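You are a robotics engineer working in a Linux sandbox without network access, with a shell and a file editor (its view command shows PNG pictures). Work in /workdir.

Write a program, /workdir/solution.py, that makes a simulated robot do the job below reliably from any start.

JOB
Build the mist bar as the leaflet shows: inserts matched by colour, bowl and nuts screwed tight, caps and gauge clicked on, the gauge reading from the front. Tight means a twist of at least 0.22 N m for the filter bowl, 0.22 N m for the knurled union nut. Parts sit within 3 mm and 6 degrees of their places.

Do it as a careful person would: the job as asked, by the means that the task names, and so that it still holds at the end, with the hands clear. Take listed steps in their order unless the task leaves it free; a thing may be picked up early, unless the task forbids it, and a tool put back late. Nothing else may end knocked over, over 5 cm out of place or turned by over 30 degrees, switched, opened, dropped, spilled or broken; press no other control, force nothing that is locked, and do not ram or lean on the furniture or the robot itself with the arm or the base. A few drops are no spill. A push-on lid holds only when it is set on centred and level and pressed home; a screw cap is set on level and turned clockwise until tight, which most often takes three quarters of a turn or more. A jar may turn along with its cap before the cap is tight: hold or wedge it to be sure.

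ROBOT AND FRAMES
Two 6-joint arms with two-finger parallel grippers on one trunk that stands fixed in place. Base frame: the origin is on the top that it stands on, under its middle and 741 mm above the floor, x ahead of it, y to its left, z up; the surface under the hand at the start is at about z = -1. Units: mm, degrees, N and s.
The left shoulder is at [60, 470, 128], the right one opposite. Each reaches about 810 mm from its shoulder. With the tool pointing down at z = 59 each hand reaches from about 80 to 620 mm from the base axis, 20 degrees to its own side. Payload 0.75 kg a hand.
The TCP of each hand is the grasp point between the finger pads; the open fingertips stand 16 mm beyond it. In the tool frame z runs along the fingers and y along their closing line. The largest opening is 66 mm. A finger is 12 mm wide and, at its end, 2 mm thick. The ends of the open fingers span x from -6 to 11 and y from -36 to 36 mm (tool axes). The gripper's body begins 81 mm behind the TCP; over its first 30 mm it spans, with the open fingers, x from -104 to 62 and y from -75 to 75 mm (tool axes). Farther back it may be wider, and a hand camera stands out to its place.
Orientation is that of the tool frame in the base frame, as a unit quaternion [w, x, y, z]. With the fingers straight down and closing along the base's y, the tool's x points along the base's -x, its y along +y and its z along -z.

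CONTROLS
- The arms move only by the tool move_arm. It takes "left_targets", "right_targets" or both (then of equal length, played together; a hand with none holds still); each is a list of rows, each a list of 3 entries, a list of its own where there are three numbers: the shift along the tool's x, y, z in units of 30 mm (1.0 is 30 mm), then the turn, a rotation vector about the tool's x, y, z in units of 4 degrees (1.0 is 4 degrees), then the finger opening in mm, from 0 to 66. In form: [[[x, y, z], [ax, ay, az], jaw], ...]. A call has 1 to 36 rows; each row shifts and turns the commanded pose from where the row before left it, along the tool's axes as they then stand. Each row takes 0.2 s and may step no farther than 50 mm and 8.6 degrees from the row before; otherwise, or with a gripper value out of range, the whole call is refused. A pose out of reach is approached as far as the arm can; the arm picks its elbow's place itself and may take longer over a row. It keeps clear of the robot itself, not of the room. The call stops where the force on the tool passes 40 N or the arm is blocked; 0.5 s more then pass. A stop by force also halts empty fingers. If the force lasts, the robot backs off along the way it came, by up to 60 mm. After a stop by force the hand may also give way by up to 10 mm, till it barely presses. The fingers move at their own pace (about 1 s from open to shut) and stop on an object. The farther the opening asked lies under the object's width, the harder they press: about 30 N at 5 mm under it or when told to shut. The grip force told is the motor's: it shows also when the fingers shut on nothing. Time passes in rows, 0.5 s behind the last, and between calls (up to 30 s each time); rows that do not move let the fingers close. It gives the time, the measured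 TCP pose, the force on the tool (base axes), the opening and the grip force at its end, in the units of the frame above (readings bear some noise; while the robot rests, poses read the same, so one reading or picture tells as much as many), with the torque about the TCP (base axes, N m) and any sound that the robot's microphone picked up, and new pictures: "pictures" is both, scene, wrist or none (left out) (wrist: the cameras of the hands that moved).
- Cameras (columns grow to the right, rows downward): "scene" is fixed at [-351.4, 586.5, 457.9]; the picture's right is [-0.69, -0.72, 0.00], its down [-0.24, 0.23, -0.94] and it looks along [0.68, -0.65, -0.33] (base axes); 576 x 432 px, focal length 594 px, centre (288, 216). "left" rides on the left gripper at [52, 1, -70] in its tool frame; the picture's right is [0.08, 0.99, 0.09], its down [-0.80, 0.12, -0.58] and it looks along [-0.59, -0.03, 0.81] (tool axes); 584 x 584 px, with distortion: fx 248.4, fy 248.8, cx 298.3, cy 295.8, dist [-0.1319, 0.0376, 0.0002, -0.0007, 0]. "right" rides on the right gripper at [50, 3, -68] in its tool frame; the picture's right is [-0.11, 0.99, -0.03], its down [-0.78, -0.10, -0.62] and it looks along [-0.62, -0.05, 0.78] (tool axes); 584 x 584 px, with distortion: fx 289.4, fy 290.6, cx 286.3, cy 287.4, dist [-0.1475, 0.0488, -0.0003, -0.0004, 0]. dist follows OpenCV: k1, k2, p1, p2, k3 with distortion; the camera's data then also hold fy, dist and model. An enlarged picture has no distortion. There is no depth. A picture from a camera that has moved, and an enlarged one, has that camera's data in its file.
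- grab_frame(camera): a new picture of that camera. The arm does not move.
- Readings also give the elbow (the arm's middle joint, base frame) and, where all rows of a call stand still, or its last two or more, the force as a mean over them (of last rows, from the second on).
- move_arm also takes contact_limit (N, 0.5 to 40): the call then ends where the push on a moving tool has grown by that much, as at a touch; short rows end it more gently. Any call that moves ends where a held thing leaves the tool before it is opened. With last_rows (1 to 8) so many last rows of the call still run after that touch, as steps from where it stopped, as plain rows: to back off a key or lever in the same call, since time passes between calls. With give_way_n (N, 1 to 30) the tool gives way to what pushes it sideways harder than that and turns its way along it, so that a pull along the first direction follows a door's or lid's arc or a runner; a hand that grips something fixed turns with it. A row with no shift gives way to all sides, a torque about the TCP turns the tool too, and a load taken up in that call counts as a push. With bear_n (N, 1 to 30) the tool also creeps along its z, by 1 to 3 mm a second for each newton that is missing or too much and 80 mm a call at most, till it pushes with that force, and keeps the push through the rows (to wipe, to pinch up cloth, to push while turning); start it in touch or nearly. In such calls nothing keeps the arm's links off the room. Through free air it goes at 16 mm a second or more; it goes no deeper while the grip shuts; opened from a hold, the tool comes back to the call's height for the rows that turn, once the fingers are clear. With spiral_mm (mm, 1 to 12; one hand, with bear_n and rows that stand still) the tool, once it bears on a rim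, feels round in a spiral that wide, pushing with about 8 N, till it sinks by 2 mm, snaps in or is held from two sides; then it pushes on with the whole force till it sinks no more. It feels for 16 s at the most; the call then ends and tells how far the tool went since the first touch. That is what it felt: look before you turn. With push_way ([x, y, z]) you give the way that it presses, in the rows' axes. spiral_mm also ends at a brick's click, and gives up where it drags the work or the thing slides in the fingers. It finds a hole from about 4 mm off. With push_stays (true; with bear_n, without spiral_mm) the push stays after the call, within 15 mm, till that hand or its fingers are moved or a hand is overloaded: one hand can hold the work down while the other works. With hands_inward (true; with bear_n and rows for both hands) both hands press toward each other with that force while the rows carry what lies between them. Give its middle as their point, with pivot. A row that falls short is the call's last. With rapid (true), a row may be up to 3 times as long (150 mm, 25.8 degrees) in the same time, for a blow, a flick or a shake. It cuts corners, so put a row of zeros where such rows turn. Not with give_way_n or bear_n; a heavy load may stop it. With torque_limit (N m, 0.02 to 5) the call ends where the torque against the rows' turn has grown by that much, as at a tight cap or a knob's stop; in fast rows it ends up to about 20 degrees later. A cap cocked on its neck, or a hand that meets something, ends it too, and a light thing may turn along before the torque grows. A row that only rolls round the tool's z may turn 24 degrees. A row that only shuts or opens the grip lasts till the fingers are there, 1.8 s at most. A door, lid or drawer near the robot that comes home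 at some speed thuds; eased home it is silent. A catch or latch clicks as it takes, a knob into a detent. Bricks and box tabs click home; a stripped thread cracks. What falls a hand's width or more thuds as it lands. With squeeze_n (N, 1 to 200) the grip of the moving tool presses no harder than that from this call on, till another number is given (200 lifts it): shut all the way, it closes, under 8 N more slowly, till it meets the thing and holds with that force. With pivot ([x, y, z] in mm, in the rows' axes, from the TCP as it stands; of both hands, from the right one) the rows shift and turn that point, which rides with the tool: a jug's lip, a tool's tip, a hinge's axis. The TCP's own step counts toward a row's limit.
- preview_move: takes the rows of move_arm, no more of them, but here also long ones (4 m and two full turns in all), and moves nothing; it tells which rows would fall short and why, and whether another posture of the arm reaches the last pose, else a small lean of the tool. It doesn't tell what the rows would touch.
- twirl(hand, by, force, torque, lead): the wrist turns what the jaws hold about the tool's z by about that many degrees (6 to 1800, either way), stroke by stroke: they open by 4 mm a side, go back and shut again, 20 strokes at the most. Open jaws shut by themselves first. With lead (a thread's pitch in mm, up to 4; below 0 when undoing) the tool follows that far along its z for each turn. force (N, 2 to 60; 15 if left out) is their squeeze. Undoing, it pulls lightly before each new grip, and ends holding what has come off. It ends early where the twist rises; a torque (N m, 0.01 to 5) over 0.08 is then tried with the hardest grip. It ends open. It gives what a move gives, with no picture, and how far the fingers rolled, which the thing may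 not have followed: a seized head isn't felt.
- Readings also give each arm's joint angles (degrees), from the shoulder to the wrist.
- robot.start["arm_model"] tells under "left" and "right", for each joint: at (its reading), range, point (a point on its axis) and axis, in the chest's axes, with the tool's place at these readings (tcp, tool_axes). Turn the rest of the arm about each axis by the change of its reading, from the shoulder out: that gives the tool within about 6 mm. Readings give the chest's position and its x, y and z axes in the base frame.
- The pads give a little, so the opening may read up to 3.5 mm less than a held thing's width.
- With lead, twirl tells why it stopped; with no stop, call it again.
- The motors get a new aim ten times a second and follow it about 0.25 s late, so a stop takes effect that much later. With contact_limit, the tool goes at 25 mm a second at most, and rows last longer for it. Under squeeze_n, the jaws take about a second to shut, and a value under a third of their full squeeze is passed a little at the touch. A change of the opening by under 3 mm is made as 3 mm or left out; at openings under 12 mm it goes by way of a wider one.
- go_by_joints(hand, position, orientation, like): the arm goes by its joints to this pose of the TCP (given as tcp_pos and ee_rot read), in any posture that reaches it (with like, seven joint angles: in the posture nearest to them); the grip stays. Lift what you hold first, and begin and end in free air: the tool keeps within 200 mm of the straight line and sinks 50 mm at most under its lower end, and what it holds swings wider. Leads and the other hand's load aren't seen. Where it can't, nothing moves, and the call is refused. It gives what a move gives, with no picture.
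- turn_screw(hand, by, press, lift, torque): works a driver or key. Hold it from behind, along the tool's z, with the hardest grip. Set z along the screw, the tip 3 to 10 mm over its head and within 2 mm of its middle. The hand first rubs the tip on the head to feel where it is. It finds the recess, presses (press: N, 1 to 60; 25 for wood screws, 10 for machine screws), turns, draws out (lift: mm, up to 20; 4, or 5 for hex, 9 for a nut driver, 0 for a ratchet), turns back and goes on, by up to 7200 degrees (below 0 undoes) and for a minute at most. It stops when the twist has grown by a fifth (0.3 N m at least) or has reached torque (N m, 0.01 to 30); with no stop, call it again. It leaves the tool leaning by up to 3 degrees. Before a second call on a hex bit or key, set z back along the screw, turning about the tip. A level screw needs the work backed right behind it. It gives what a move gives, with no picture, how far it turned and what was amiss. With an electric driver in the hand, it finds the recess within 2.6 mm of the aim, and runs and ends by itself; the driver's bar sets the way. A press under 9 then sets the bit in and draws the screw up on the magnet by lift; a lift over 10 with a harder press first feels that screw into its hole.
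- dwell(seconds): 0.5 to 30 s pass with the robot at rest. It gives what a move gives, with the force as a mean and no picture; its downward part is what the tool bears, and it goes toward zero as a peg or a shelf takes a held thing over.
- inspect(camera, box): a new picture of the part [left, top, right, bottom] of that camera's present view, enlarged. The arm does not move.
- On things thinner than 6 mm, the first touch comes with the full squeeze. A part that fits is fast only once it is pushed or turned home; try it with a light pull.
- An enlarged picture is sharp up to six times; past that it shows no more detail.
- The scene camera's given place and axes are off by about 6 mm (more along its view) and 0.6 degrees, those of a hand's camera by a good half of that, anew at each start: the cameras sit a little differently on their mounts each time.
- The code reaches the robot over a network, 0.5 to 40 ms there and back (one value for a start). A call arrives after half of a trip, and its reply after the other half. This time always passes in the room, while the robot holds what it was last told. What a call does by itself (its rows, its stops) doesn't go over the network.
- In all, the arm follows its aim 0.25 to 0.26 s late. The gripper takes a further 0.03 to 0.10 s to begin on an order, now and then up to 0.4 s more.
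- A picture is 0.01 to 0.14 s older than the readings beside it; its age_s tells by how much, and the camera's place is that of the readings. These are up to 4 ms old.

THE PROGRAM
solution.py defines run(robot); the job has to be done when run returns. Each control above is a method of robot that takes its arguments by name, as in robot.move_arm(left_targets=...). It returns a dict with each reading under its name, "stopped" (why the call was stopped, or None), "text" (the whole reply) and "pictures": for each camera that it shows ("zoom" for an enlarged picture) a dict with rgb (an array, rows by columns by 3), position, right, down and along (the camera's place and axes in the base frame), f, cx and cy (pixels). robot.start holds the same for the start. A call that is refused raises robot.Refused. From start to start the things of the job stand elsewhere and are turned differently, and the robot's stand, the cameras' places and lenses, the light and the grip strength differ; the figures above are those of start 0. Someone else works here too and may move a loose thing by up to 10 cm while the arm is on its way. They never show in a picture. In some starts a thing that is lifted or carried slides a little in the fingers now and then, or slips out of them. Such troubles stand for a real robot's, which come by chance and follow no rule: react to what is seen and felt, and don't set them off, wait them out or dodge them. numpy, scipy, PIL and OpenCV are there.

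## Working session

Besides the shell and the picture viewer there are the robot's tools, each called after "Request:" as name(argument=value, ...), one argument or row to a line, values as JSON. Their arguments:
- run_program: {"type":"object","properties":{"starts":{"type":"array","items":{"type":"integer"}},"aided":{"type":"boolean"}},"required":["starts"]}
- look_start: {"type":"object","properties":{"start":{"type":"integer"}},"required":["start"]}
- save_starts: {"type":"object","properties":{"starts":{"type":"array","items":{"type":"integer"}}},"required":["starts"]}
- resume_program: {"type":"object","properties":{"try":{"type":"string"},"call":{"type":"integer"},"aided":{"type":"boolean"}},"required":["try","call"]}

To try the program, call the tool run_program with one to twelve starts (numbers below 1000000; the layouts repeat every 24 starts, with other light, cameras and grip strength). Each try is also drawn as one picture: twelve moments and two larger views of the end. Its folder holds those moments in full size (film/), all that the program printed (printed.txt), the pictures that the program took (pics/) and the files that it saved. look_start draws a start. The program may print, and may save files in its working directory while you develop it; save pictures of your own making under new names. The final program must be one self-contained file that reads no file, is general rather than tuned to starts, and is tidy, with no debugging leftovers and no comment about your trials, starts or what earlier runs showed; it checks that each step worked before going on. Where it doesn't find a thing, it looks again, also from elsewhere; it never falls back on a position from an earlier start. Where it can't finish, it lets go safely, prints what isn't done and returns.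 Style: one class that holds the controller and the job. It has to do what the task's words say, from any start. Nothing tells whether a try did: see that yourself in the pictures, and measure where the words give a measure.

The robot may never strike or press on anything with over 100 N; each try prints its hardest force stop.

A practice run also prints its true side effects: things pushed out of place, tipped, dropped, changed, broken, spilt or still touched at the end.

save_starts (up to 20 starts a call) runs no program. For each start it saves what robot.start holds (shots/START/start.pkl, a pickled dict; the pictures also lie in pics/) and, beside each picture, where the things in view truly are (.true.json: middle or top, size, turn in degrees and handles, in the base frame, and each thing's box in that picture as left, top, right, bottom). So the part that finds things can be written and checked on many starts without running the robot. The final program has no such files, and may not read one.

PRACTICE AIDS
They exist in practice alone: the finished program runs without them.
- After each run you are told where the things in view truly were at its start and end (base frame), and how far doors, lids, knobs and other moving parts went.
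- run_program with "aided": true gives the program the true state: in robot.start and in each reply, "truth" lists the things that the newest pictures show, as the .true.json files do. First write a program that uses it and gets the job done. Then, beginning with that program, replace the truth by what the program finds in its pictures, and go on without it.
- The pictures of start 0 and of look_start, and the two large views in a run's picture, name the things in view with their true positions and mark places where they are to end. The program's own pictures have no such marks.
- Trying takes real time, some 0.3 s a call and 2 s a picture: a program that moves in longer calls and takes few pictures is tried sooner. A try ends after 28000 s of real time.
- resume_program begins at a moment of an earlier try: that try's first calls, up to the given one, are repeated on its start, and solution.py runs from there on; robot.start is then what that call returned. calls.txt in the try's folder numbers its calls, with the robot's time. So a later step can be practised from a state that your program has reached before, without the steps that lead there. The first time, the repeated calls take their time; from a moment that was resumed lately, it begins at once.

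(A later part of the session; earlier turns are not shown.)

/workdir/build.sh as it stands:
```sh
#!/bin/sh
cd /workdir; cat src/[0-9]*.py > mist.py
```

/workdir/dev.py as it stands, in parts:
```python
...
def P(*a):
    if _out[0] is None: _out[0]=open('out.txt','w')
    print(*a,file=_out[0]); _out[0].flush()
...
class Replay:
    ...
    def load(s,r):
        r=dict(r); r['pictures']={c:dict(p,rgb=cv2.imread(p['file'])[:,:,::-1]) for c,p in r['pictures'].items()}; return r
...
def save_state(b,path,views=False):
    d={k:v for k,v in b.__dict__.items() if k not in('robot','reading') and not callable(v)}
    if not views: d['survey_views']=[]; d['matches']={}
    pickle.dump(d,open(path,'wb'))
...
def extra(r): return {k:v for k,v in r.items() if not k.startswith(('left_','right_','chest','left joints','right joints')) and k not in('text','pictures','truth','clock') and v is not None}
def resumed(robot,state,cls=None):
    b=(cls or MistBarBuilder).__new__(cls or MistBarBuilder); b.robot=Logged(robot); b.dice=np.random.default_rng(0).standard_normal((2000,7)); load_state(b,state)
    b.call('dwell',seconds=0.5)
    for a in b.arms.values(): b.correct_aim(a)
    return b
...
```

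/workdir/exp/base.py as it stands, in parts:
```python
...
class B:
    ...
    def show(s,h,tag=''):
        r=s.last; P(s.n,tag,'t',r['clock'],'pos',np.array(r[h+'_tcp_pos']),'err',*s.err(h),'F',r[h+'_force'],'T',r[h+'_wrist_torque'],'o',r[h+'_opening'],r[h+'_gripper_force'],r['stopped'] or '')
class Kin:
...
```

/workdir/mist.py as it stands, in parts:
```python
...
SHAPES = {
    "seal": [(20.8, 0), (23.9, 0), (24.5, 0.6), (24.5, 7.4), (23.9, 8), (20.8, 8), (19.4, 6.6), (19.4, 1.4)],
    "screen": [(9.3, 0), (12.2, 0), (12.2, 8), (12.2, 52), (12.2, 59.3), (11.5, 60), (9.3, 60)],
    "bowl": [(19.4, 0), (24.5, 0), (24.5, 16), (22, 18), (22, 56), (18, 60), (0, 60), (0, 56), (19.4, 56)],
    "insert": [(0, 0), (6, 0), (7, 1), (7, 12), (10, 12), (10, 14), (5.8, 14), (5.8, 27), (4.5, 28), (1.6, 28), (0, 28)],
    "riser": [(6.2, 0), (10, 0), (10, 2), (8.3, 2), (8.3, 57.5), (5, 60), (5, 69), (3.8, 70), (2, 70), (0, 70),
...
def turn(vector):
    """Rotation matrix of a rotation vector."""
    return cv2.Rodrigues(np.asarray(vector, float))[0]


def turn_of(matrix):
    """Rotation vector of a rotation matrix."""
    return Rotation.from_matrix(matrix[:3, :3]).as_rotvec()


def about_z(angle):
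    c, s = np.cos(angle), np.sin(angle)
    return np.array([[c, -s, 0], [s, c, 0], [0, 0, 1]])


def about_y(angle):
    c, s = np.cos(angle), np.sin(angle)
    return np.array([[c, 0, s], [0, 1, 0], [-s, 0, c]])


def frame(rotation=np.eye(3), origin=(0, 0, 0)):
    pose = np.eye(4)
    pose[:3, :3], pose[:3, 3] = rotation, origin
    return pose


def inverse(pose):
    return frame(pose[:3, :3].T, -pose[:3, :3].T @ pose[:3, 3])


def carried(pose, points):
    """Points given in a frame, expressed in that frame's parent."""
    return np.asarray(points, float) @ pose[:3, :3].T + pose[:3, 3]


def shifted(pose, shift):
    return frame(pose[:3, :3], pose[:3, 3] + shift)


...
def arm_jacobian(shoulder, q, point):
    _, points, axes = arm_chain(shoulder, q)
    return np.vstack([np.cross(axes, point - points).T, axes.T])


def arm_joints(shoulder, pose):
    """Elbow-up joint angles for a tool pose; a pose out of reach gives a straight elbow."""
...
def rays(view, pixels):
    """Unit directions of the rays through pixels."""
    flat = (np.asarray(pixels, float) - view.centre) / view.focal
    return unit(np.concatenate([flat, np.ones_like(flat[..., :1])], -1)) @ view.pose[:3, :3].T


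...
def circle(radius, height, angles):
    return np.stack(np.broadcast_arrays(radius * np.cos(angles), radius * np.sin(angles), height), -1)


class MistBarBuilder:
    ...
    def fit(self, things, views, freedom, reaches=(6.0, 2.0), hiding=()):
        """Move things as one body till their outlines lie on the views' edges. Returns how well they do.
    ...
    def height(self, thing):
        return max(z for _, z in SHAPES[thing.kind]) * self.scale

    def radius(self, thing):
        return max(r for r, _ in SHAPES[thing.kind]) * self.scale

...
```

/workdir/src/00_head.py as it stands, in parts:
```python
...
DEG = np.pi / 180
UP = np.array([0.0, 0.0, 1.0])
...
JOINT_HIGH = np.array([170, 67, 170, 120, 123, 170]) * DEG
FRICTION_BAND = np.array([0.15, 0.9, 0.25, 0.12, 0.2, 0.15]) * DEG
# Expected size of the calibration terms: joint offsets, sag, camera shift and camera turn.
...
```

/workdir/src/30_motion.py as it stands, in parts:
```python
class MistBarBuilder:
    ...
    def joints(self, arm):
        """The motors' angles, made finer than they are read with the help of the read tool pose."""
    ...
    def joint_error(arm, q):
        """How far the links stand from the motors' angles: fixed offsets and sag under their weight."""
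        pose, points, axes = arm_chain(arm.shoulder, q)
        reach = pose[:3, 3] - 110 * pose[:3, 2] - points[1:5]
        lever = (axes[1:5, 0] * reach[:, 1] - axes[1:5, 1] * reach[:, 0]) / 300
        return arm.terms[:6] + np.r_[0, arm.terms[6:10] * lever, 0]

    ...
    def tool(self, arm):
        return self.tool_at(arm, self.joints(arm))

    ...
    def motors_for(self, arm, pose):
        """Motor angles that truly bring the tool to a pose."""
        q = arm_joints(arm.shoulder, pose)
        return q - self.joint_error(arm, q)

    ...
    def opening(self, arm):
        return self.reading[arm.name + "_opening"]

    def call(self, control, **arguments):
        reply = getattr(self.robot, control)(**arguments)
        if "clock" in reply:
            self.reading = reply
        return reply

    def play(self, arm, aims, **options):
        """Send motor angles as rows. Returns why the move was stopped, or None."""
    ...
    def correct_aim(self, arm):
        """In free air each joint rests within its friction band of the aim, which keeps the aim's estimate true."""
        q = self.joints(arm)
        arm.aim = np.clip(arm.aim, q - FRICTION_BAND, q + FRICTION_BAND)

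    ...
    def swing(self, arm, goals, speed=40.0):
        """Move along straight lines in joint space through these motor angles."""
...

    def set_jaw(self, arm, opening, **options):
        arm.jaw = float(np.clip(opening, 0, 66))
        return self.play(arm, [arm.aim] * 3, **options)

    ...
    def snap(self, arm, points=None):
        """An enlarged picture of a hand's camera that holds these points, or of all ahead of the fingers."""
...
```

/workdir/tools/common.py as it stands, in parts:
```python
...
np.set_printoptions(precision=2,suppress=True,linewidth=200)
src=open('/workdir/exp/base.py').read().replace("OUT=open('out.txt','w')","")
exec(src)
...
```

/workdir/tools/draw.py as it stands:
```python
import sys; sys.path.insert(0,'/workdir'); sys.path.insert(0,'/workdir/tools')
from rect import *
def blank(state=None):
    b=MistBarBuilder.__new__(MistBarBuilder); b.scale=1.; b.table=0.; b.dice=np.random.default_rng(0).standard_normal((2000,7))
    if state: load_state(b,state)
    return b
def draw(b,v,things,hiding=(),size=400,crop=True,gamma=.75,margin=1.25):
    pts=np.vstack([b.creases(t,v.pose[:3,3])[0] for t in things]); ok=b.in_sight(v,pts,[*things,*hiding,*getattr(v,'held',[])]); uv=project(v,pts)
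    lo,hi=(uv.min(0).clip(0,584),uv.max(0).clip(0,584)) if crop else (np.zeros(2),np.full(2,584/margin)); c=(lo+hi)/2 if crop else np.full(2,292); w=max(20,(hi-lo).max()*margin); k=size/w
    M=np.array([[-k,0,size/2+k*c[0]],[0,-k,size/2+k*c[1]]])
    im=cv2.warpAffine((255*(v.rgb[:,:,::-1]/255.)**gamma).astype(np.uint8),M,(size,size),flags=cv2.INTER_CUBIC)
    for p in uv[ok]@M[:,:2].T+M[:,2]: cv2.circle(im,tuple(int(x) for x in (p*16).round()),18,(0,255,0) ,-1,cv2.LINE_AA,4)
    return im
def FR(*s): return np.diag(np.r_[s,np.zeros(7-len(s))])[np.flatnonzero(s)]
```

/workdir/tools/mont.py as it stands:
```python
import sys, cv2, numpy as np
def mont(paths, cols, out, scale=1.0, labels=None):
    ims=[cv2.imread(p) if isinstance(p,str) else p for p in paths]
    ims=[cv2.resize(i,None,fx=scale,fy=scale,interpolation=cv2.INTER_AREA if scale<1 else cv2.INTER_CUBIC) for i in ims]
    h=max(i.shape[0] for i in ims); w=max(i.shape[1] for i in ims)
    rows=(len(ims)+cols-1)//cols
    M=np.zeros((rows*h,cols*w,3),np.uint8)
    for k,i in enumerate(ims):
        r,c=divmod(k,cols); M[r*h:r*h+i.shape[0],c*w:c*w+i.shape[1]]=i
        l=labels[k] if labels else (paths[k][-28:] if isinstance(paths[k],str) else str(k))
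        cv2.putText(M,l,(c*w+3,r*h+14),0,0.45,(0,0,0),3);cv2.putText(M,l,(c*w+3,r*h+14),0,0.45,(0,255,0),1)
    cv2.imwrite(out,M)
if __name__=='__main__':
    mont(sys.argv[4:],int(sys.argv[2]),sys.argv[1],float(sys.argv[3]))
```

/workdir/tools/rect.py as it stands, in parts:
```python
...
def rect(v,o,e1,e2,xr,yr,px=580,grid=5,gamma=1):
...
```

Request:
resume_program(
  try="010_start0",
  call=48,
)

```text
start 0: the program ran to its end; ended at 149 s after 60 calls; force stops 0; side effects: none; picture: runs/012_start0/film.png
truly, at the start (base frame, mm): filter seal middle [212.0, 324.0, 23.0], turned -161.0 degrees; filter screen middle [427.0, 164.0, 29.0], turned 101.0 degrees; flow insert middle [198.0, -338.0, 23.0], turned -68.0 degrees; riser tube middle [351.0, -60.0, 34.0], turned -122.0 degrees; flow insert middle [246.0, -218.0, 23.0], turned -67.0 degrees; riser tube middle [154.0, -38.0, 34.0], turned 45.0 degrees; flow insert middle [211.0, -279.0, 23.0], turned -130.0 degrees; riser tube middle [528.0, -279.0, 34.0], turned -95.0 degrees; filter bowl middle [295.0, 355.0, 33.0], turned -109.0 degrees; pressure gauge middle [319.0, 146.0, 18.0], turned -30.0 degrees; knurled union nut middle [346.0, -241.0, 19.0], turned 122.0 degrees; mist cap middle [282.0, -235.0, 19.0], turned -11.0 degrees; knurled union nut middle [326.0, -311.0, 19.0], turned -35.0 degrees; mist cap middle [274.0, -293.0, 19.0], turned 137.0 degrees; knurled union nut middle [312.0, -372.0, 19.0], turned 91.0 degrees; mist cap middle [241.0, -348.0, 19.0], turned -161.0 degrees
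truly, at the end (base frame, mm): filter seal middle [212.0, 324.0, 23.0], turned -161.0 degrees; filter screen middle [427.0, 164.0, 29.0], turned 101.0 degrees; flow insert middle [198.0, -338.0, 23.0], turned -68.0 degrees; riser tube middle [351.0, -60.0, 34.0], turned -122.0 degrees; flow insert middle [246.0, -218.0, 23.0], turned -67.0 degrees; riser tube middle [154.0, -38.0, 34.0], turned 45.0 degrees; flow insert middle [211.0, -279.0, 23.0], turned -130.0 degrees; riser tube middle [528.0, -279.0, 34.0], turned -95.0 degrees; filter bowl middle [295.0, 355.0, 33.0], turned -109.0 degrees; pressure gauge middle [319.0, 146.0, 18.0], turned -30.0 degrees; knurled union nut middle [346.0, -241.0, 19.0], turned 122.0 degrees; mist cap middle [282.0, -235.0, 19.0], turned -11.0 degrees; knurled union nut middle [326.0, -311.0, 19.0], turned -35.0 degrees; mist cap middle [274.0, -293.0, 19.0], turned 137.0 degrees; knurled union nut middle [312.0, -372.0, 19.0], turned 91.0 degrees; mist cap middle [241.0, -348.0, 19.0], turned -161.0 degrees
```

```bash
cd /workdir && d=$(ls -d runs/* | tail -1); echo $d; cat $d/out.txt; python tools/mont.py viz/a.png 4 0.65 $d/pics/*zoom.png
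```

```text
runs/012_start0
left 66 65.9
left 40 40.0
left 20 20.0
left 0 0.0
right 66 65.9
right 40 40.0
right 20 20.0
right 0 0.0
0.08 [-0.17  0.29  0.29  0.06  0.02 -0.22] [-0.25  0.11  0.21 -0.02 -0.06 -0.3 ] [-3.2, -5.4, 0.6]
0.16 [-0.08  0.56  0.29  0.01  0.05 -0.16] [-0.24  0.21  0.13 -0.15 -0.11 -0.32] [-1.8, -3.7, 0.7]
0.24 [ 0.04  0.94  0.27  0.06  0.29 -0.06] [-0.2   0.42  0.03 -0.18  0.05 -0.3 ] [-3.7, -6.6, -0.6]
0.32 [0.21 0.95 0.27 0.06 0.29 0.13] [-0.11  0.25 -0.05 -0.26 -0.03 -0.19] [0.1, -0.7, 2.4]
0.4 [0.26 1.27 0.31 0.23 0.39 0.18] [-0.14  0.39 -0.09 -0.17 -0.01 -0.22] [-2.8, -4.4, 0.9]
0.48 [0.31 1.27 0.3  0.25 0.43 0.25] [-0.17  0.21 -0.18 -0.23 -0.05 -0.23] [0.2, 2.5, 3.7]
0.56 [0.37 1.32 0.38 0.56 0.38 0.24] [-0.19  0.09 -0.18  0.   -0.18 -0.32] [1.1, 0.7, 3.2]
0.64 [0.35 1.43 0.48 0.56 0.43 0.28] [-0.29  0.02 -0.16 -0.08 -0.21 -0.36] [0.8, 2.2, 3.5]
0.72 [0.44 1.9  0.5  0.58 0.69 0.32] [-0.28  0.32 -0.22 -0.14 -0.03 -0.4 ] [-0.3, -3.0, 1.1]
0.8 [0.67 1.92 0.61 0.58 0.7  0.54] [-0.13  0.16 -0.19 -0.22 -0.1  -0.26] [2.1, 1.1, 4.3]
0.88 [0.78 2.03 0.61 0.6  0.7  1.15] [-0.1   0.09 -0.27 -0.28 -0.18  0.27] [1.2, 2.0, 3.4]
0.96 [0.83 2.45 0.7  0.63 0.87 1.17] [-0.13  0.34 -0.26 -0.33 -0.09  0.21] [-0.3, -2.9, 1.0]
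0.88 [0.87 2.49 0.66 0.88 0.99 1.15] [-0.01  0.55 -0.22  0.    0.11  0.27] [-1.2, -1.2, 2.0]
0.8 [0.85 2.46 0.64 0.74 1.03 1.04] [ 0.05  0.7  -0.16 -0.06  0.23  0.24] [0.6, 1.0, 1.6]
0.72 [0.68 2.5  0.67 0.71 0.65 0.9 ] [-0.04  0.91 -0.05 -0.01 -0.07  0.18] [0.3, 1.5, 2.0]
0.64 [0.64 2.5  0.67 0.73 0.6  0.83] [ 0.    1.09  0.03  0.09 -0.04  0.19] [-2.6, -2.4, -2.0]
0.56 [0.47 2.47 0.7  0.73 0.62 0.78] [-0.09  1.23  0.14  0.17  0.06  0.22] [-2.0, -3.5, -2.5]
0.48 [0.44 2.48 0.68 0.77 0.58 0.25] [-0.04  1.42  0.2   0.29  0.1  -0.23] [-2.1, -2.8, -2.6]
0.4 [0.3  2.5  0.68 0.49 0.51 0.17] [-0.1   1.62  0.28  0.09  0.11 -0.23] [-0.1, -0.1, -2.9]
0.32 [0.31 2.47 0.61 0.14 0.45 0.38] [-0.01  1.77  0.29 -0.18  0.13  0.06] [-1.2, -4.2, -3.4]
0.24 [0.2  2.46 0.58 0.36 0.45 0.14] [-0.04  1.93  0.34  0.12  0.21 -0.1 ] [-2.5, -2.2, -4.0]
0.16 [0.2  2.46 0.56 0.13 0.29 0.18] [ 0.04  2.11  0.4  -0.03  0.13  0.02] [0.1, -1.2, -3.5]
0.08 [0.15 2.48 0.18 0.02 0.48 0.16] [ 0.07  2.3   0.1  -0.06  0.4   0.08] [-0.7, 0.7, -4.4]
0.0 [ 0.    2.42  0.18 -0.04  0.39 -0.08] [ 0.    2.42  0.18 -0.04  0.39 -0.08] [0.8, 0.4, -2.7]
-0.08 [-0.11  2.08  0.14  0.02  0.11 -0.2 ] [-0.03  2.25  0.22  0.1   0.19 -0.12] [2.3, 3.7, -3.2]
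-0.16 [-0.1   2.05  0.07 -0.2   0.09 -0.21] [ 0.06  2.4   0.23 -0.04  0.25 -0.05] [-0.6, -1.5, -5.4]
-0.24 [-0.31  1.64 -0.08 -0.23 -0.32 -0.46] [-0.07  2.17  0.16  0.01 -0.08 -0.22] [3.2, 7.3, -1.2]
-0.32 [-0.33  1.62 -0.1  -0.22 -0.31 -0.47] [-0.01  2.32  0.22  0.1   0.01 -0.15] [0.1, 0.2, -5.3]
-0.4 [-0.38  1.5  -0.1  -0.36 -0.29 -0.48] [ 0.02  2.38  0.3   0.04  0.11 -0.08] [-0.9, 0.8, -6.4]
-0.48 [-0.39  1.07 -0.14 -0.57 -0.62 -0.45] [ 0.09  2.13  0.34 -0.09 -0.14  0.03] [4.2, 7.7, -1.9]
-0.56 [-0.44  1.08 -0.24 -0.59 -0.53 -0.48] [ 0.12  2.31  0.32 -0.03  0.03  0.08] [-1.2, -0.9, -5.1]
-0.64 [-0.44  1.03 -0.26 -0.74 -0.53 -0.46] [ 0.2   2.44  0.38 -0.1   0.11  0.18] [-0.9, 0.3, -5.4]
-0.72 [-0.67  0.69 -0.24 -0.66 -0.8  -0.74] [ 0.05  2.28  0.48  0.06 -0.08 -0.02] [0.8, 1.5, -2.9]
-0.8 [-0.8   0.58 -0.3  -0.78 -0.79 -0.83] [ 0.    2.34  0.5   0.02  0.01 -0.03] [-1.1, -1.0, -5.7]
-0.88 [-0.78  0.23 -0.36 -1.01 -0.82 -0.88] [ 0.1   2.16  0.52 -0.13  0.06  0.  ] [1.8, 2.3, -3.9]
-0.96 [-0.9   0.19 -0.64 -1.05 -0.84 -0.85] [ 0.06  2.3   0.32 -0.09  0.12  0.11] [-1.4, -1.7, -5.4]
-0.96 [-0.91  0.19 -0.66 -1.05 -0.84 -0.86] [ 0.05  2.3   0.3  -0.09  0.12  0.1 ] [-0.6, 0.6, -6.1]
-0.96 [-0.91  0.19 -0.66 -1.05 -0.84 -0.86] [ 0.05  2.3   0.3  -0.09  0.12  0.1 ] [-1.1, -0.4, -5.3]
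```

View /workdir/viz/a.png

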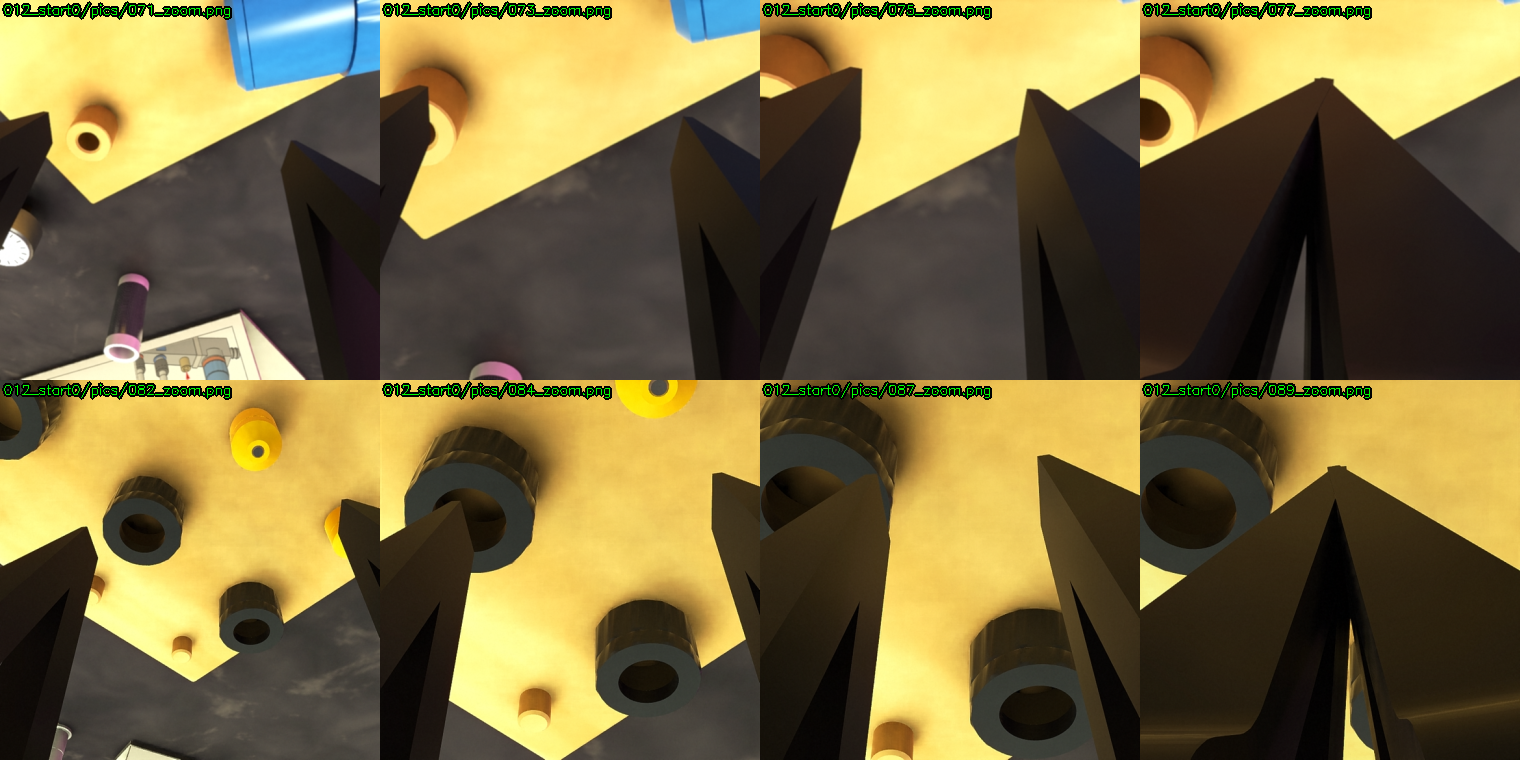

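```bash
cd /workdir && cat > /tmp/f1.py <<'E'
import sys,re; sys.path.insert(0,'/workdir/tools')
from draw import *
for s in (0,11,12):
    rows=[[np.array(x.split(),float) for x in re.findall(r'\[([^\]]*)\]',l)[:2]] for l in open(f'/workdir/runs/010_start{s}/out.txt') if '[' in l]
    for h in (0,1):
        q=np.array([r[0] for r in rows[11*h:11*h+11]]); e=np.array([r[1] for r in rows[11*h:11*h+11]]); d=np.diff(q,axis=0); e=e[1:]
        out=[]
        for j in range(6):
            m=np.abs(d[:,j])>3; A=np.c_[np.ones(m.sum()),-np.sign(d[m,j])]; x=np.linalg.lstsq(A,e[m,j],rcond=None)[0]; out.append('%5.2f %4.2f (%.2f)'%(*x,np.std(e[m,j]-A@x)))
        print(s,h,' | '.join(out))
arms,V=pickle.load(open('/workdir/runs/012_start0/views.pkl','rb'))
# hand-picked corners (montage px /0.65): near-inner tip corner, far-inner tip corner
def tool_ray(v,p):
    C=inverse(v.tool)@v.pose; return C[:3,3], rays(Record(pose=C,focal=v.focal,centre=v.centre),p)
ims=[]
for h in HANDS:
  for j in (66,20):
    v=V[h,j]
    for s in(-1,1): ims.append(rect(v,carried(v.tool,[0,s*j/2,16]),v.tool[:3,1],v.tool[:3,0],(-12,12),(-9,15),px=400,grid=2,gamma=.6))
mont(ims,4,'/workdir/viz/a.png')
for a in arms.values(): print(a.terms[10:13],a.mount[:3,3])
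E
python /tmp/f1.py
```

```text
0 0  0.10 0.10 (0.94) | -0.00 0.74 (0.27) |  0.32 0.32 (0.27) |  0.07 -0.13 (0.57) | -0.23 0.40 (0.14) |  0.03 0.25 (0.72)
0 1  0.07 0.01 (0.42) |  0.51 0.76 (0.28) |  0.14 0.29 (0.16) | -0.37 0.24 (0.30) | -0.03 0.26 (0.15) |  0.15 0.32 (0.35)
11 0 -0.09 -0.09 (0.60) |  0.55 0.83 (0.45) | -0.09 0.17 (0.40) |  0.63 0.04 (0.42) |  0.11 0.23 (0.35) | -0.21 0.14 (0.51)
11 1 -0.37 -0.20 (0.84) |  0.13 0.71 (0.24) |  0.16 0.15 (0.28) | -0.01 0.34 (0.55) | -0.01 0.27 (0.27) | -0.09 0.39 (0.79)
12 0  0.02 0.02 (0.65) |  0.48 0.61 (0.30) | -0.16 0.18 (0.28) |  0.31 -0.08 (0.51) |  0.07 0.36 (0.27) | -0.17 0.25 (0.57)
12 1 -0.13 -0.11 (0.77) |  0.09 0.75 (0.29) |  0.24 0.36 (0.21) | -0.19 0.26 (0.55) | -0.05 0.24 (0.18) |  0.14 0.35 (0.59)
[ 1.04 -2.36  0.12] [ 52.53   1.5  -69.19]
[ 1.66 -0.56 -9.55] [ 50.71   2.53 -68.14]
```

View /workdir/viz/a.png

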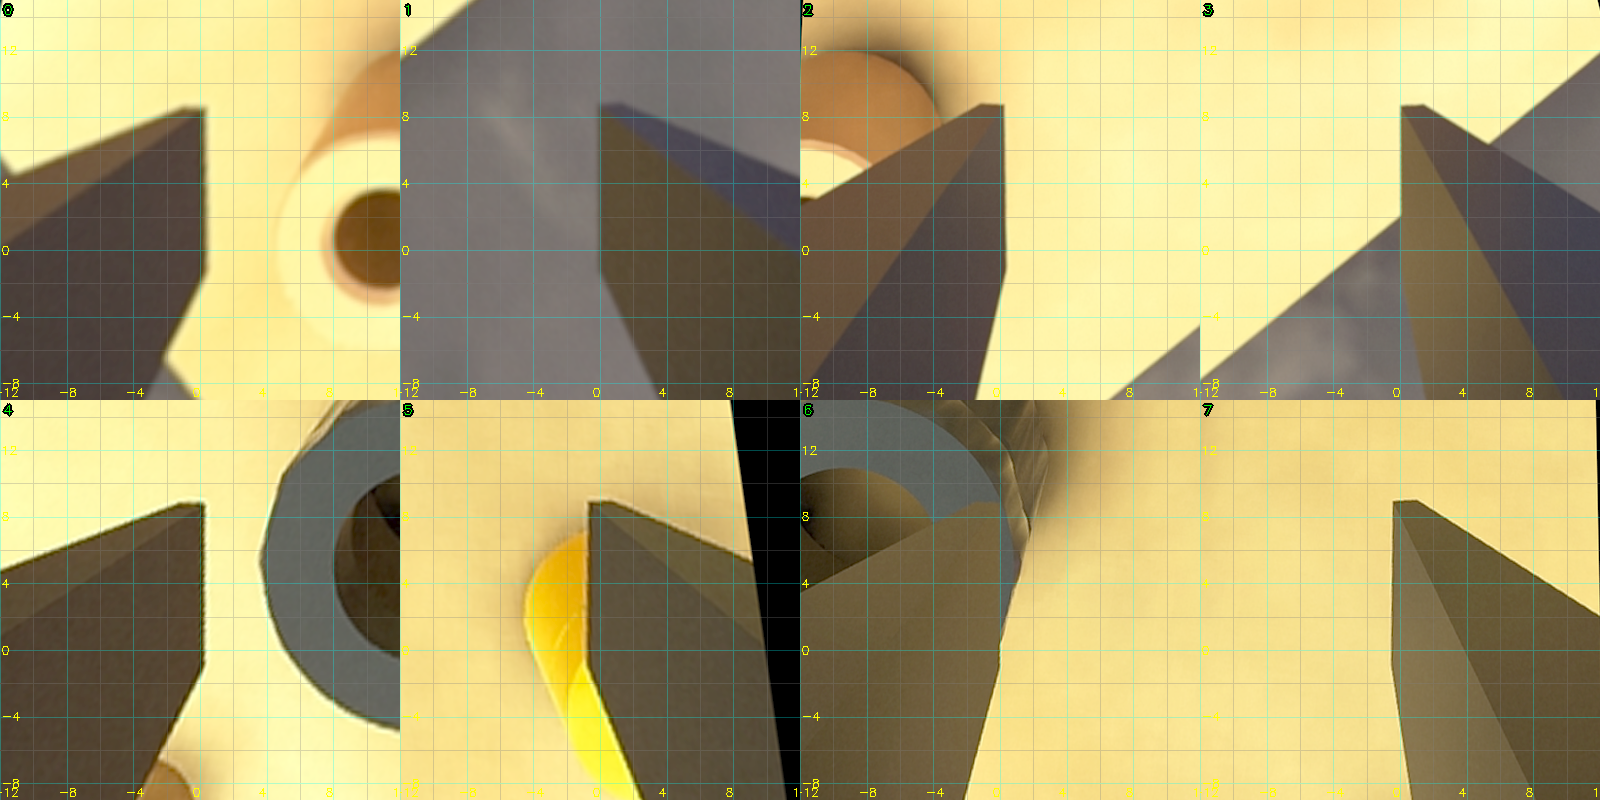

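```bash
cd /workdir && python - <<'E'
p='/workdir/src/00_head.py'; s=open(p).read()
s=s.replace("FRICTION_BAND = np.array([0.15, 0.9, 0.25, 0.12, 0.2, 0.15]) * DEG","FRICTION_BAND = np.array([0.25, 1.1, 0.4, 0.3, 0.35, 0.35]) * DEG\nDRAG = np.array([0.08, 0.8, 0.22, 0.08, 0.12, 0.12]) * DEG")
open(p,'w').write(s)
p='/workdir/src/30_motion.py'; s=open(p).read()
s=s.replace('''    def set_jaw(''','''    def follow(self, arm, path, **options):
        """Move through motor angles, each joint's aim leading by as much as its friction holds it back."""
        last = self.joints(arm)
        lead, aims = arm.aim - last, []
        for q in path:
            lead = np.clip(lead + DRAG * (q - last) / (0.08 * DEG), np.minimum(lead, -DRAG), np.maximum(lead, DRAG))
            aims.append(q + lead)
            last = q
        return self.play(arm, aims, **options)

    def line(self, arm, start, goal, step):
        """Motor angles along a straight line of the tool, with shorter steps at its end."""
        shift, twist = goal[:3, 3] - start[:3, 3], turn_of(goal[:3, :3] @ start[:3, :3].T)
        count = int(max(np.linalg.norm(shift) / step, np.linalg.norm(twist) / (5 * DEG)))
        marks = np.cumsum(np.r_[np.ones(count), 0.7, 0.4, 0.2])
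        return [self.motors_for(arm, frame(turn(twist * part) @ start[:3, :3], start[:3, 3] + shift * part))
                for part in marks / marks[-1]]

    def glide(self, arm, goal, step=15.0, **options):
        return self.follow(arm, self.line(arm, self.tool(arm), goal, step), **options)

    def settle(self, arm, goal, point=(0, 0, 0), across=0.6, along=1.5, tries=10):
        """Nudge the joints till a point that rides with the tool is where the goal pose has it."""
        tolerance = np.array([across, across, along] + [1.2 * DEG] * 3)
        for _ in range(tries):
            self.correct_aim(arm)
            q, pose = self.joints(arm), self.tool(arm)
            error = np.r_[carried(goal, point) - carried(pose, point), turn_of(goal[:3, :3] @ pose[:3, :3].T)] / tolerance
            if max(np.hypot(*error[:2]), *np.abs(error[2:])) < 1:
                return True
            slope = arm_jacobian(arm.shoulder, q, carried(pose, point)) / tolerance[:, None] * DEG
            self.follow(arm, [q + np.linalg.solve(slope.T @ slope + 0.2 * np.eye(6), slope.T @ error) * DEG])
        return False

    def set_jaw(''')
s=s.replace('''        q = arm_joints(arm.shoulder, pose)
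        return q - self.joint_error(arm, q)''','''        q = arm_joints(arm.shoulder, pose)
        return q - self.joint_error(arm, q - arm.terms[:6])''')
open(p,'w').write(s)
E
./build.sh
cat > solution.py <<'E'
import sys; sys.path.insert(0,'/workdir')
from dev import *
def run(robot):
    b=resumed(robot,'/workdir/state/s0.pkl'); a=b.arms['right']
    def go(a,T): b.swing(a,[b.motors_for(a,T)])
    def show(tag,T):
        X=b.tool(a); r=b.reading; P(tag,'dx',X[:3,3]-T[:3,3],'rot',turn_of(X@inverse(T))/DEG,'aim-q',(a.aim-b.joints(a))/DEG,'F',r['right_force'],r['right_wrist_torque'],extra(r))
    rng=np.random.default_rng(1)
    for k in range(8):
        c=np.r_[rng.uniform([220,-200],[330,0]),110]; T=frame(about_z(60*DEG)@about_y(np.pi),c); go(a,shifted(T,[0,0,50])); b.glide(a,T); e0=b.tool(a)[:3,3]-c; n=b.robot.n; ok=b.settle(a,T); P(e0,ok,b.robot.n-n,b.tool(a)[:3,3]-c)
    T=frame(about_z(0*DEG)@about_y(np.pi),[480,-470,19]); go(a,shifted(T,[0,0,130])); b.glide(a,T); b.settle(a,T); show('set',T)
    for f in (8,20):
        b.play(a,[a.aim]*8,bear_n=f); show(f'bear{f}',T); b.call('dwell',seconds=1); show('dwell',T)
    b.glide(a,shifted(T,[0,0,40])); show('up',T); b.correct_aim(a); b.glide(a,T); b.settle(a,T); show('set',T)
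    q0=a.aim.copy(); J=arm_jacobian(a.shoulder,b.joints(a),b.tool(a)[:3,3]); P(J[2])
    for f in (3,6,9,12,16,20,24,16,8,0):
        b.play(a,[q0-J[2]/1000*f/80]*3); show(f'own{f}',T)
    b.glide(a,shifted(T,[0,0,40])); show('up',T)
E
```

```text
(no output)
```

Request:
resume_program(
  try="010_start0",
  call=48,
)

```text
start 0: the program crashed; ended at 171 s after 60 calls; force stops 1, the hardest at 40 N; side effects: none; picture: runs/013_start0/film.png
truly, at the start (base frame, mm): filter seal middle [212.0, 324.0, 23.0], turned -161.0 degrees; filter screen middle [427.0, 164.0, 29.0], turned 101.0 degrees; flow insert middle [198.0, -338.0, 23.0], turned -68.0 degrees; riser tube middle [351.0, -60.0, 34.0], turned -122.0 degrees; flow insert middle [246.0, -218.0, 23.0], turned -67.0 degrees; riser tube middle [154.0, -38.0, 34.0], turned 45.0 degrees; flow insert middle [211.0, -279.0, 23.0], turned -130.0 degrees; riser tube middle [528.0, -279.0, 34.0], turned -95.0 degrees; filter bowl middle [295.0, 355.0, 33.0], turned -109.0 degrees; pressure gauge middle [319.0, 146.0, 18.0], turned -30.0 degrees; knurled union nut middle [346.0, -241.0, 19.0], turned 122.0 degrees; mist cap middle [282.0, -235.0, 19.0], turned -11.0 degrees; knurled union nut middle [326.0, -311.0, 19.0], turned -35.0 degrees; mist cap middle [274.0, -293.0, 19.0], turned 137.0 degrees; knurled union nut middle [312.0, -372.0, 19.0], turned 91.0 degrees; mist cap middle [241.0, -348.0, 19.0], turned -161.0 degrees
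truly, at the end (base frame, mm): filter seal middle [212.0, 324.0, 23.0], turned -161.0 degrees; filter screen middle [427.0, 164.0, 29.0], turned 101.0 degrees; flow insert middle [198.0, -338.0, 23.0], turned -68.0 degrees; riser tube middle [351.0, -60.0, 34.0], turned -122.0 degrees; flow insert middle [246.0, -218.0, 23.0], turned -67.0 degrees; riser tube middle [154.0, -38.0, 34.0], turned 45.0 degrees; flow insert middle [211.0, -279.0, 23.0], turned -130.0 degrees; riser tube middle [528.0, -279.0, 34.0], turned -95.0 degrees; filter bowl middle [295.0, 355.0, 33.0], turned -109.0 degrees; pressure gauge middle [319.0, 146.0, 18.0], turned -30.0 degrees; knurled union nut middle [346.0, -241.0, 19.0], turned 122.0 degrees; mist cap middle [282.0, -235.0, 19.0], turned -11.0 degrees; knurled union nut middle [326.0, -311.0, 19.0], turned -35.0 degrees; mist cap middle [274.0, -293.0, 19.0], turned 137.0 degrees; knurled union nut middle [312.0, -372.0, 19.0], turned 91.0 degrees; mist cap middle [241.0, -348.0, 19.0], turned -161.0 degrees
Traceback (most recent call last):
  File "solution.py", line 17, in run
    b.play(a,[q0-J[2]/1000*f/80]*3); show(f'own{f}',T)
    ~~~~~~^^^^^^^^^^^^^^^^^^^^^^^^^
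  File "/workdir/mist.py", line 267, in play
    reply = self.call("move_arm", **{arm.name + "_targets": rows}, **options)
  File "/workdir/mist.py", line 253, in call
    reply = getattr(self.robot, control)(**arguments)
  File "/workdir/dev.py", line 21, in f
    try: r=getattr(s._r,name)(**kw)
           ~~~~~~~~~~~~~~~~~~^^^^^^
Refused: row 1 steps farther than a row can; nothing moved
```

```bash
cd /workdir && d=$(ls -d runs/* | tail -1); echo $d; cat $d/out.txt
```

```text
runs/013_start0
[ 1.08  1.04 -2.33] True 4 [ 0.47  0.06 -1.38]
[0.21 1.93 4.01] True 6 [-0.    0.47 -0.95]
[-0.1  -0.29  2.2 ] True 1 [ 0.11 -0.58  0.29]
[1.6  2.14 1.85] True 1 [-0.02  0.39 -0.55]
[-1.5  -0.73  0.83] True 3 [-0.29 -0.36 -0.39]
[0.1  0.68 2.05] True 7 [0.17 0.48 1.24]
[ 0.02 -0.    2.82] True 1 [0.22 0.27 0.32]
[ 0.07 -1.36  1.58] True 1 [ 0.31  0.04 -0.71]
set dx [0.33 0.05 0.43] rot [-0.11 -0.03  0.1 ] aim-q [-0.17 -1.01  0.25  0.06 -0.21  0.03] F [10.6, 0.0, -2.3] [0.04, 0.22, -0.02] {}
bear8 dx [ 5.62 -0.55 -3.3 ] rot [-0.21 -2.28 -0.43] aim-q [-0.14 -1.02 -0.63  0.21  2.93 -0.55] F [-1.0, 0.8, 19.2] [-0.05, 0.57, -0.18] {}
dwell dx [ 5.62 -0.55 -3.3 ] rot [-0.21 -2.28 -0.43] aim-q [-0.14 -1.02 -0.63  0.21  2.93 -0.55] F [-2.0, -0.4, 19.4] [-0.05, 0.59, -0.17] {}
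bear20 dx [ 5.63 -0.55 -3.32] rot [-0.21 -2.31 -0.43] aim-q [-0.14 -1.   -0.66  0.21  2.98 -0.55] F [-3.9, 0.7, 22.8] [-0.04, 0.51, -0.17] {}
dwell dx [ 5.63 -0.55 -3.32] rot [-0.21 -2.31 -0.43] aim-q [-0.14 -1.   -0.66  0.21  2.98 -0.55] F [-4.2, 0.3, 22.0] [-0.05, 0.55, -0.13] {}
up dx [-8.2 -1.1 14.1] rot [0.14 2.32 0.19] aim-q [ 0.08 -3.34 -2.6   0.07  4.93 -0.08] F [-1.0, 0.9, -6.1] [0.08, -0.24, -0.01] {}
set dx [-0.01 -0.25 -1.08] rot [ 0.02 -0.01 -0.17] aim-q [ 0.25  0.96  0.2   0.09  0.26 -0.09] F [-1.1, -0.4, 3.6] [-0.01, -0.08, 0.01] {}
[  -0.   -419.91 -250.73   -6.45   -0.82    0.  ]
own3 dx [-1.16  0.29 -3.1 ] rot [-0.08  0.46  0.04] aim-q [ 0.13  1.57  0.76  0.21  0.05 -0.07] F [6.6, 0.8, 8.8] [-0.17, 0.06, 0.02] {}
own6 dx [-1.24  0.28 -3.4 ] rot [-0.17  0.43  0.19] aim-q [ 0.09  2.48  1.23  0.33  0.16 -0.01] F [9.3, 0.8, 20.5] [-0.55, -0.08, -0.04] {}
own9 dx [-1.26  0.28 -3.4 ] rot [-0.17  0.41  0.19] aim-q [ 0.09  3.39  1.74  0.35  0.19 -0.01] F [11.2, -0.5, 26.6] [-0.42, -0.06, -0.09] {}
own12 dx [-1.27  0.28 -3.21] rot [-0.22  0.35  0.18] aim-q [0. 0. 0. 0. 0. 0.] F [0.5, -0.1, 6.1] [-0.25, 0.05, -0.08] {'stopped': 'stopped in row 3 (right hand): the force on the tool passed its limit at 40 N (the readings are from after the stop); the commanded pose is now the measured one', 'stops so far': '1, the hardest at 40 N', 'stopped in row 3 (right hand)': 'the force on the tool passed its limit at 40 N (the readings are from after the stop); the commanded pose is now the measured one'}
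```

```bash
cd /workdir
python - <<'E'
p='/workdir/src/00_head.py'; s=open(p).read()
s=s.replace("DRAG = ","STIFFNESS = np.array([250, 250, 320, 100, 100, 100]) * 1000.0\nDRAG = ")
open(p,'w').write(s)
E
./build.sh
cat > exp/ops.py <<'E'
import sys; sys.path.insert(0,'/workdir'); sys.path.insert(0,'/workdir/tools')
from draw import *
GRIP=dict(insert=(16.5,11.6),riser=(36,16.6),nut=(6,30),cap=(3,18),seal=(1.5,49),screen=(38,24.4),gauge=(21,40),bowl=(38,44))
class X(MistBarBuilder):
    def setup(s): s.ims=[]; s.labels=[]; s.V=[]
    def done(s):
        pickle.dump(s.V,open('views.pkl','wb')); save_state(s,'state.pkl')
        if s.ims: mont(s.ims,6,'viz.png',1,s.labels)
    def go(s,a,T): return s.swing(a,[s.motors_for(a,T)])
    def over(s,a,T,z=190):
        X=s.tool(a); s.glide(a,shifted(X,[0,0,max(0,z-X[2,3])]),30); s.go(a,shifted(T,[0,0,z-T[2,3]])); s.glide(a,T,25); s.correct_aim(a)
    def look(s,a,t,m=6):
        v=s.snap(a,np.vstack([carried(t.pose,circle(s.radius(t)+m,z,np.arange(8)*np.pi/4)) for z in(min(z for _,z in SHAPES[t.kind])-m,s.height(t)+m)]))
        if a.load is not None and a.load is not t: v.held=[Record(kind=a.load.kind,pose=v.tool@a.grip)]
        return v
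    def keep(s,v,ts,label):
        s.V.append((label,Record(**{k:x for k,x in vars(v).items() if k not in('tones','free')}),[Record(kind=t.kind,pose=t.pose.copy()) for t in ts])); s.ims.append(draw(s,v,ts,size=270)); s.labels.append(label)
    def show(s,a,tag,T):
        X=s.tool(a); r=s.reading; P(s.robot.n,tag,'dx',X[:3,3]-T[:3,3],'rot',turn_of(X@inverse(T))/DEG,'F',r[a.name+'_force'],r[a.name+'_wrist_torque'],'o',s.opening(a),r[a.name+'_gripper_force'],extra(r))
    def down(s,a,p,roll=0): return frame(about_z(np.arctan2(*(np.array(p)-a.shoulder)[1::-1])+roll*DEG)@about_y(np.pi),p)
    def in_hand(s,a):
        t=a.load; t.pose=s.tool(a)@a.grip; v=s.look(a,t,4); F=FR(2,.7,2,1.5*DEG,4*DEG)@block_diag(v.tool[:3,:3].T,v.tool[:3,:3].T,1)
        sc=s.fit([t],[v],F,(4,1.5)); g=inverse(v.tool)@t.pose; P('inhand',t.kind,round(sc,2),a.grip[:3,3],g[:3,3],g[:2,2]/DEG); a.grip=g; s.keep(v,[t],'hand')
    def pick(s,a,t,roll=0,force=20,x=2):
        h,w=GRIP[t.kind]
        def G():
            T=s.down(a,t.pose[:3,3]+UP*(h+16),roll); return shifted(T,-x*T[:3,0])
        a.jaw=66; s.over(a,shifted(G(),UP*80)); v1=s.look(a,t,14); sc=s.fit([t],[v1],FR(5,5,1),(10,3)); P('far',t.kind,round(sc,2),t.pose[:3,3]); s.keep(v1,[t],'far')
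        s.glide(a,shifted(G(),UP*25)); v2=s.look(a,t); sc=s.fit([t],[v2],FR(2,2,2),(3,1.2)); P('near',round(sc,2),t.pose[:3,3]); s.keep(v2,[t],'near')
        s.set_jaw(a,w+14); s.glide(a,G(),8); s.settle(a,G(),across=.8,along=1); s.show(a,'at',G())
        a.jaw=0; s.play(a,[a.aim],squeeze_n=force); s.show(a,'shut',G()); a.load=t; a.grip=inverse(s.tool(a))@t.pose
        s.glide(a,shifted(G(),UP*50),10); s.show(a,'lift',G()); s.in_hand(a)
    def press(s,a,T,forces):
        q=s.motors_for(a,T); J=arm_jacobian(a.shoulder,q,T[:3,3]); base=a.aim.copy()
        for f in forces:
            if s.play(a,[base-J[2]*f/STIFFNESS]*2): s.show(a,'STOP',T); return
            s.show(a,f'press{f}',T)
            if s.reading[a.name+'_force'][2]>33: break
        s.play(a,list(np.linspace(a.aim,s.joints(a)+DRAG*[0,1,0,0,0,0],3)))
    def put(s,a,host,hosts,meet,seat,roll=0,forces=(3,6),release=True,yaw=None):
        t=a.load
        def G(z):
            T=s.down(a,host.pose[:3,3],roll); ax=(T@a.grip)[:3,2]; R=turn(np.cross(ax,UP))@T[:3,:3]
            return frame(R,host.pose[:3,3]+UP*z-R@a.grip[:3,3])
        T=G(meet+15); s.over(a,shifted(T,-35*T[:3,0]),max(190,T[2,3]+20)); s.in_hand(a); v=s.look(a,hosts[-1],10); sc=s.fit(hosts,[v],FR(2,2,1),(4,1.5)); P('host',round(sc,2),host.pose[:3,3]); s.keep(v,hosts,'host')
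        s.glide(a,G(meet+12)); s.glide(a,G(meet+3),5); ok=s.settle(a,G(meet+3),a.grip[:3,3],.5); s.show(a,f'hover{ok}',G(meet+3))
        s.glide(a,G(meet-3),2); s.show(a,'enter',G(meet-3))
        s.follow(a,s.line(a,G(meet-3),G(seat),4)); s.show(a,'seat',G(seat)); s.press(a,G(seat),forces); s.show(a,'eased',G(seat)); s.T=G(seat); s.in_hand(a); P('height',t.pose[:3,3]-host.pose[:3,3])
        if release: s.release(a,host,hosts)
    def release(s,a,host,hosts):
        t=a.load; s.set_jaw(a,GRIP[t.kind][1]+14); s.show(a,'open',s.T); a.load=None; s.correct_aim(a); s.glide(a,shifted(s.tool(a),UP*35),8); s.set_jaw(a,66); s.show(a,'up',s.T); s.correct_aim(a)
        v=s.look(a,t,12); sc=s.fit([t],[v],FR(1,1,4),(6,1.5),hosts); P('result',t.kind,round(sc,2),t.pose[:3,3]-host.pose[:3,3]); s.keep(v,[t]+hosts,'result')
TH=lambda k,p:Record(kind=k,pose=frame(np.eye(3),p))
E
cat > solution.py <<'E'
import sys; sys.path.insert(0,'/workdir/exp')
from ops import *
def run(robot):
    b=resumed(robot,'/workdir/state/s0.pkl',X); b.setup(); a=b.arms['right']
    try:
        port=TH('port',[274.8,-102.1,-.5]); ins=TH('insert',[248.5,-219.5,9]); ris=TH('riser',[354,-63,-.7]); nut=TH('nut',[347.7,-242,9]); cap=TH('cap',[284,-236,9])
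        b.pick(a,ins); b.put(a,port,[port],63,51)
        b.pick(a,ris); b.put(a,port,[port,ins],79,65)
        b.pick(a,nut,x=0); b.put(a,port,[port,ins,ris],125,53,release=False)
        b.things=[port,ins,ris,nut,cap]
    finally: b.done()
E
```

```text
(no output)
```

Request:
resume_program(
  try="010_start0",
  call=48,
)

```text
start 0: the program ran to its end; ended at 218 s after 113 calls; force stops 0; side effects: mb riser0 is still touched; picture: runs/014_start0/film.png
truly, at the start (base frame, mm): filter seal middle [212.0, 324.0, 23.0], turned -161.0 degrees; filter screen middle [427.0, 164.0, 29.0], turned 101.0 degrees; flow insert middle [198.0, -338.0, 23.0], turned -68.0 degrees; riser tube middle [351.0, -60.0, 34.0], turned -122.0 degrees; flow insert middle [246.0, -218.0, 23.0], turned -67.0 degrees; riser tube middle [154.0, -38.0, 34.0], turned 45.0 degrees; flow insert middle [211.0, -279.0, 23.0], turned -130.0 degrees; riser tube middle [528.0, -279.0, 34.0], turned -95.0 degrees; filter bowl middle [295.0, 355.0, 33.0], turned -109.0 degrees; pressure gauge middle [319.0, 146.0, 18.0], turned -30.0 degrees; knurled union nut middle [346.0, -241.0, 19.0], turned 122.0 degrees; mist cap middle [282.0, -235.0, 19.0], turned -11.0 degrees; knurled union nut middle [326.0, -311.0, 19.0], turned -35.0 degrees; mist cap middle [274.0, -293.0, 19.0], turned 137.0 degrees; knurled union nut middle [312.0, -372.0, 19.0], turned 91.0 degrees; mist cap middle [241.0, -348.0, 19.0], turned -161.0 degrees
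truly, at the end (base frame, mm): filter seal middle [212.0, 324.0, 23.0], turned -161.0 degrees; filter screen middle [427.0, 164.0, 29.0], turned 101.0 degrees; flow insert middle [198.0, -338.0, 23.0], turned -68.0 degrees; riser tube middle [270.0, -100.0, 99.0], turned -124.0 degrees; flow insert middle [271.0, -101.0, 65.0], turned -63.0 degrees; riser tube middle [154.0, -38.0, 34.0], turned 45.0 degrees; flow insert middle [211.0, -279.0, 23.0], turned -130.0 degrees; riser tube middle [528.0, -279.0, 34.0], turned -95.0 degrees; filter bowl middle [295.0, 355.0, 33.0], turned -109.0 degrees; pressure gauge middle [319.0, 146.0, 18.0], turned -30.0 degrees; knurled union nut middle [370.0, -29.0, 14.0], turned -152.0 degrees; mist cap middle [282.0, -235.0, 19.0], turned -11.0 degrees; knurled union nut middle [326.0, -311.0, 19.0], turned -35.0 degrees; mist cap middle [274.0, -293.0, 19.0], turned 137.0 degrees; knurled union nut middle [312.0, -372.0, 19.0], turned 91.0 degrees; mist cap middle [241.0, -348.0, 19.0], turned -161.0 degrees
```

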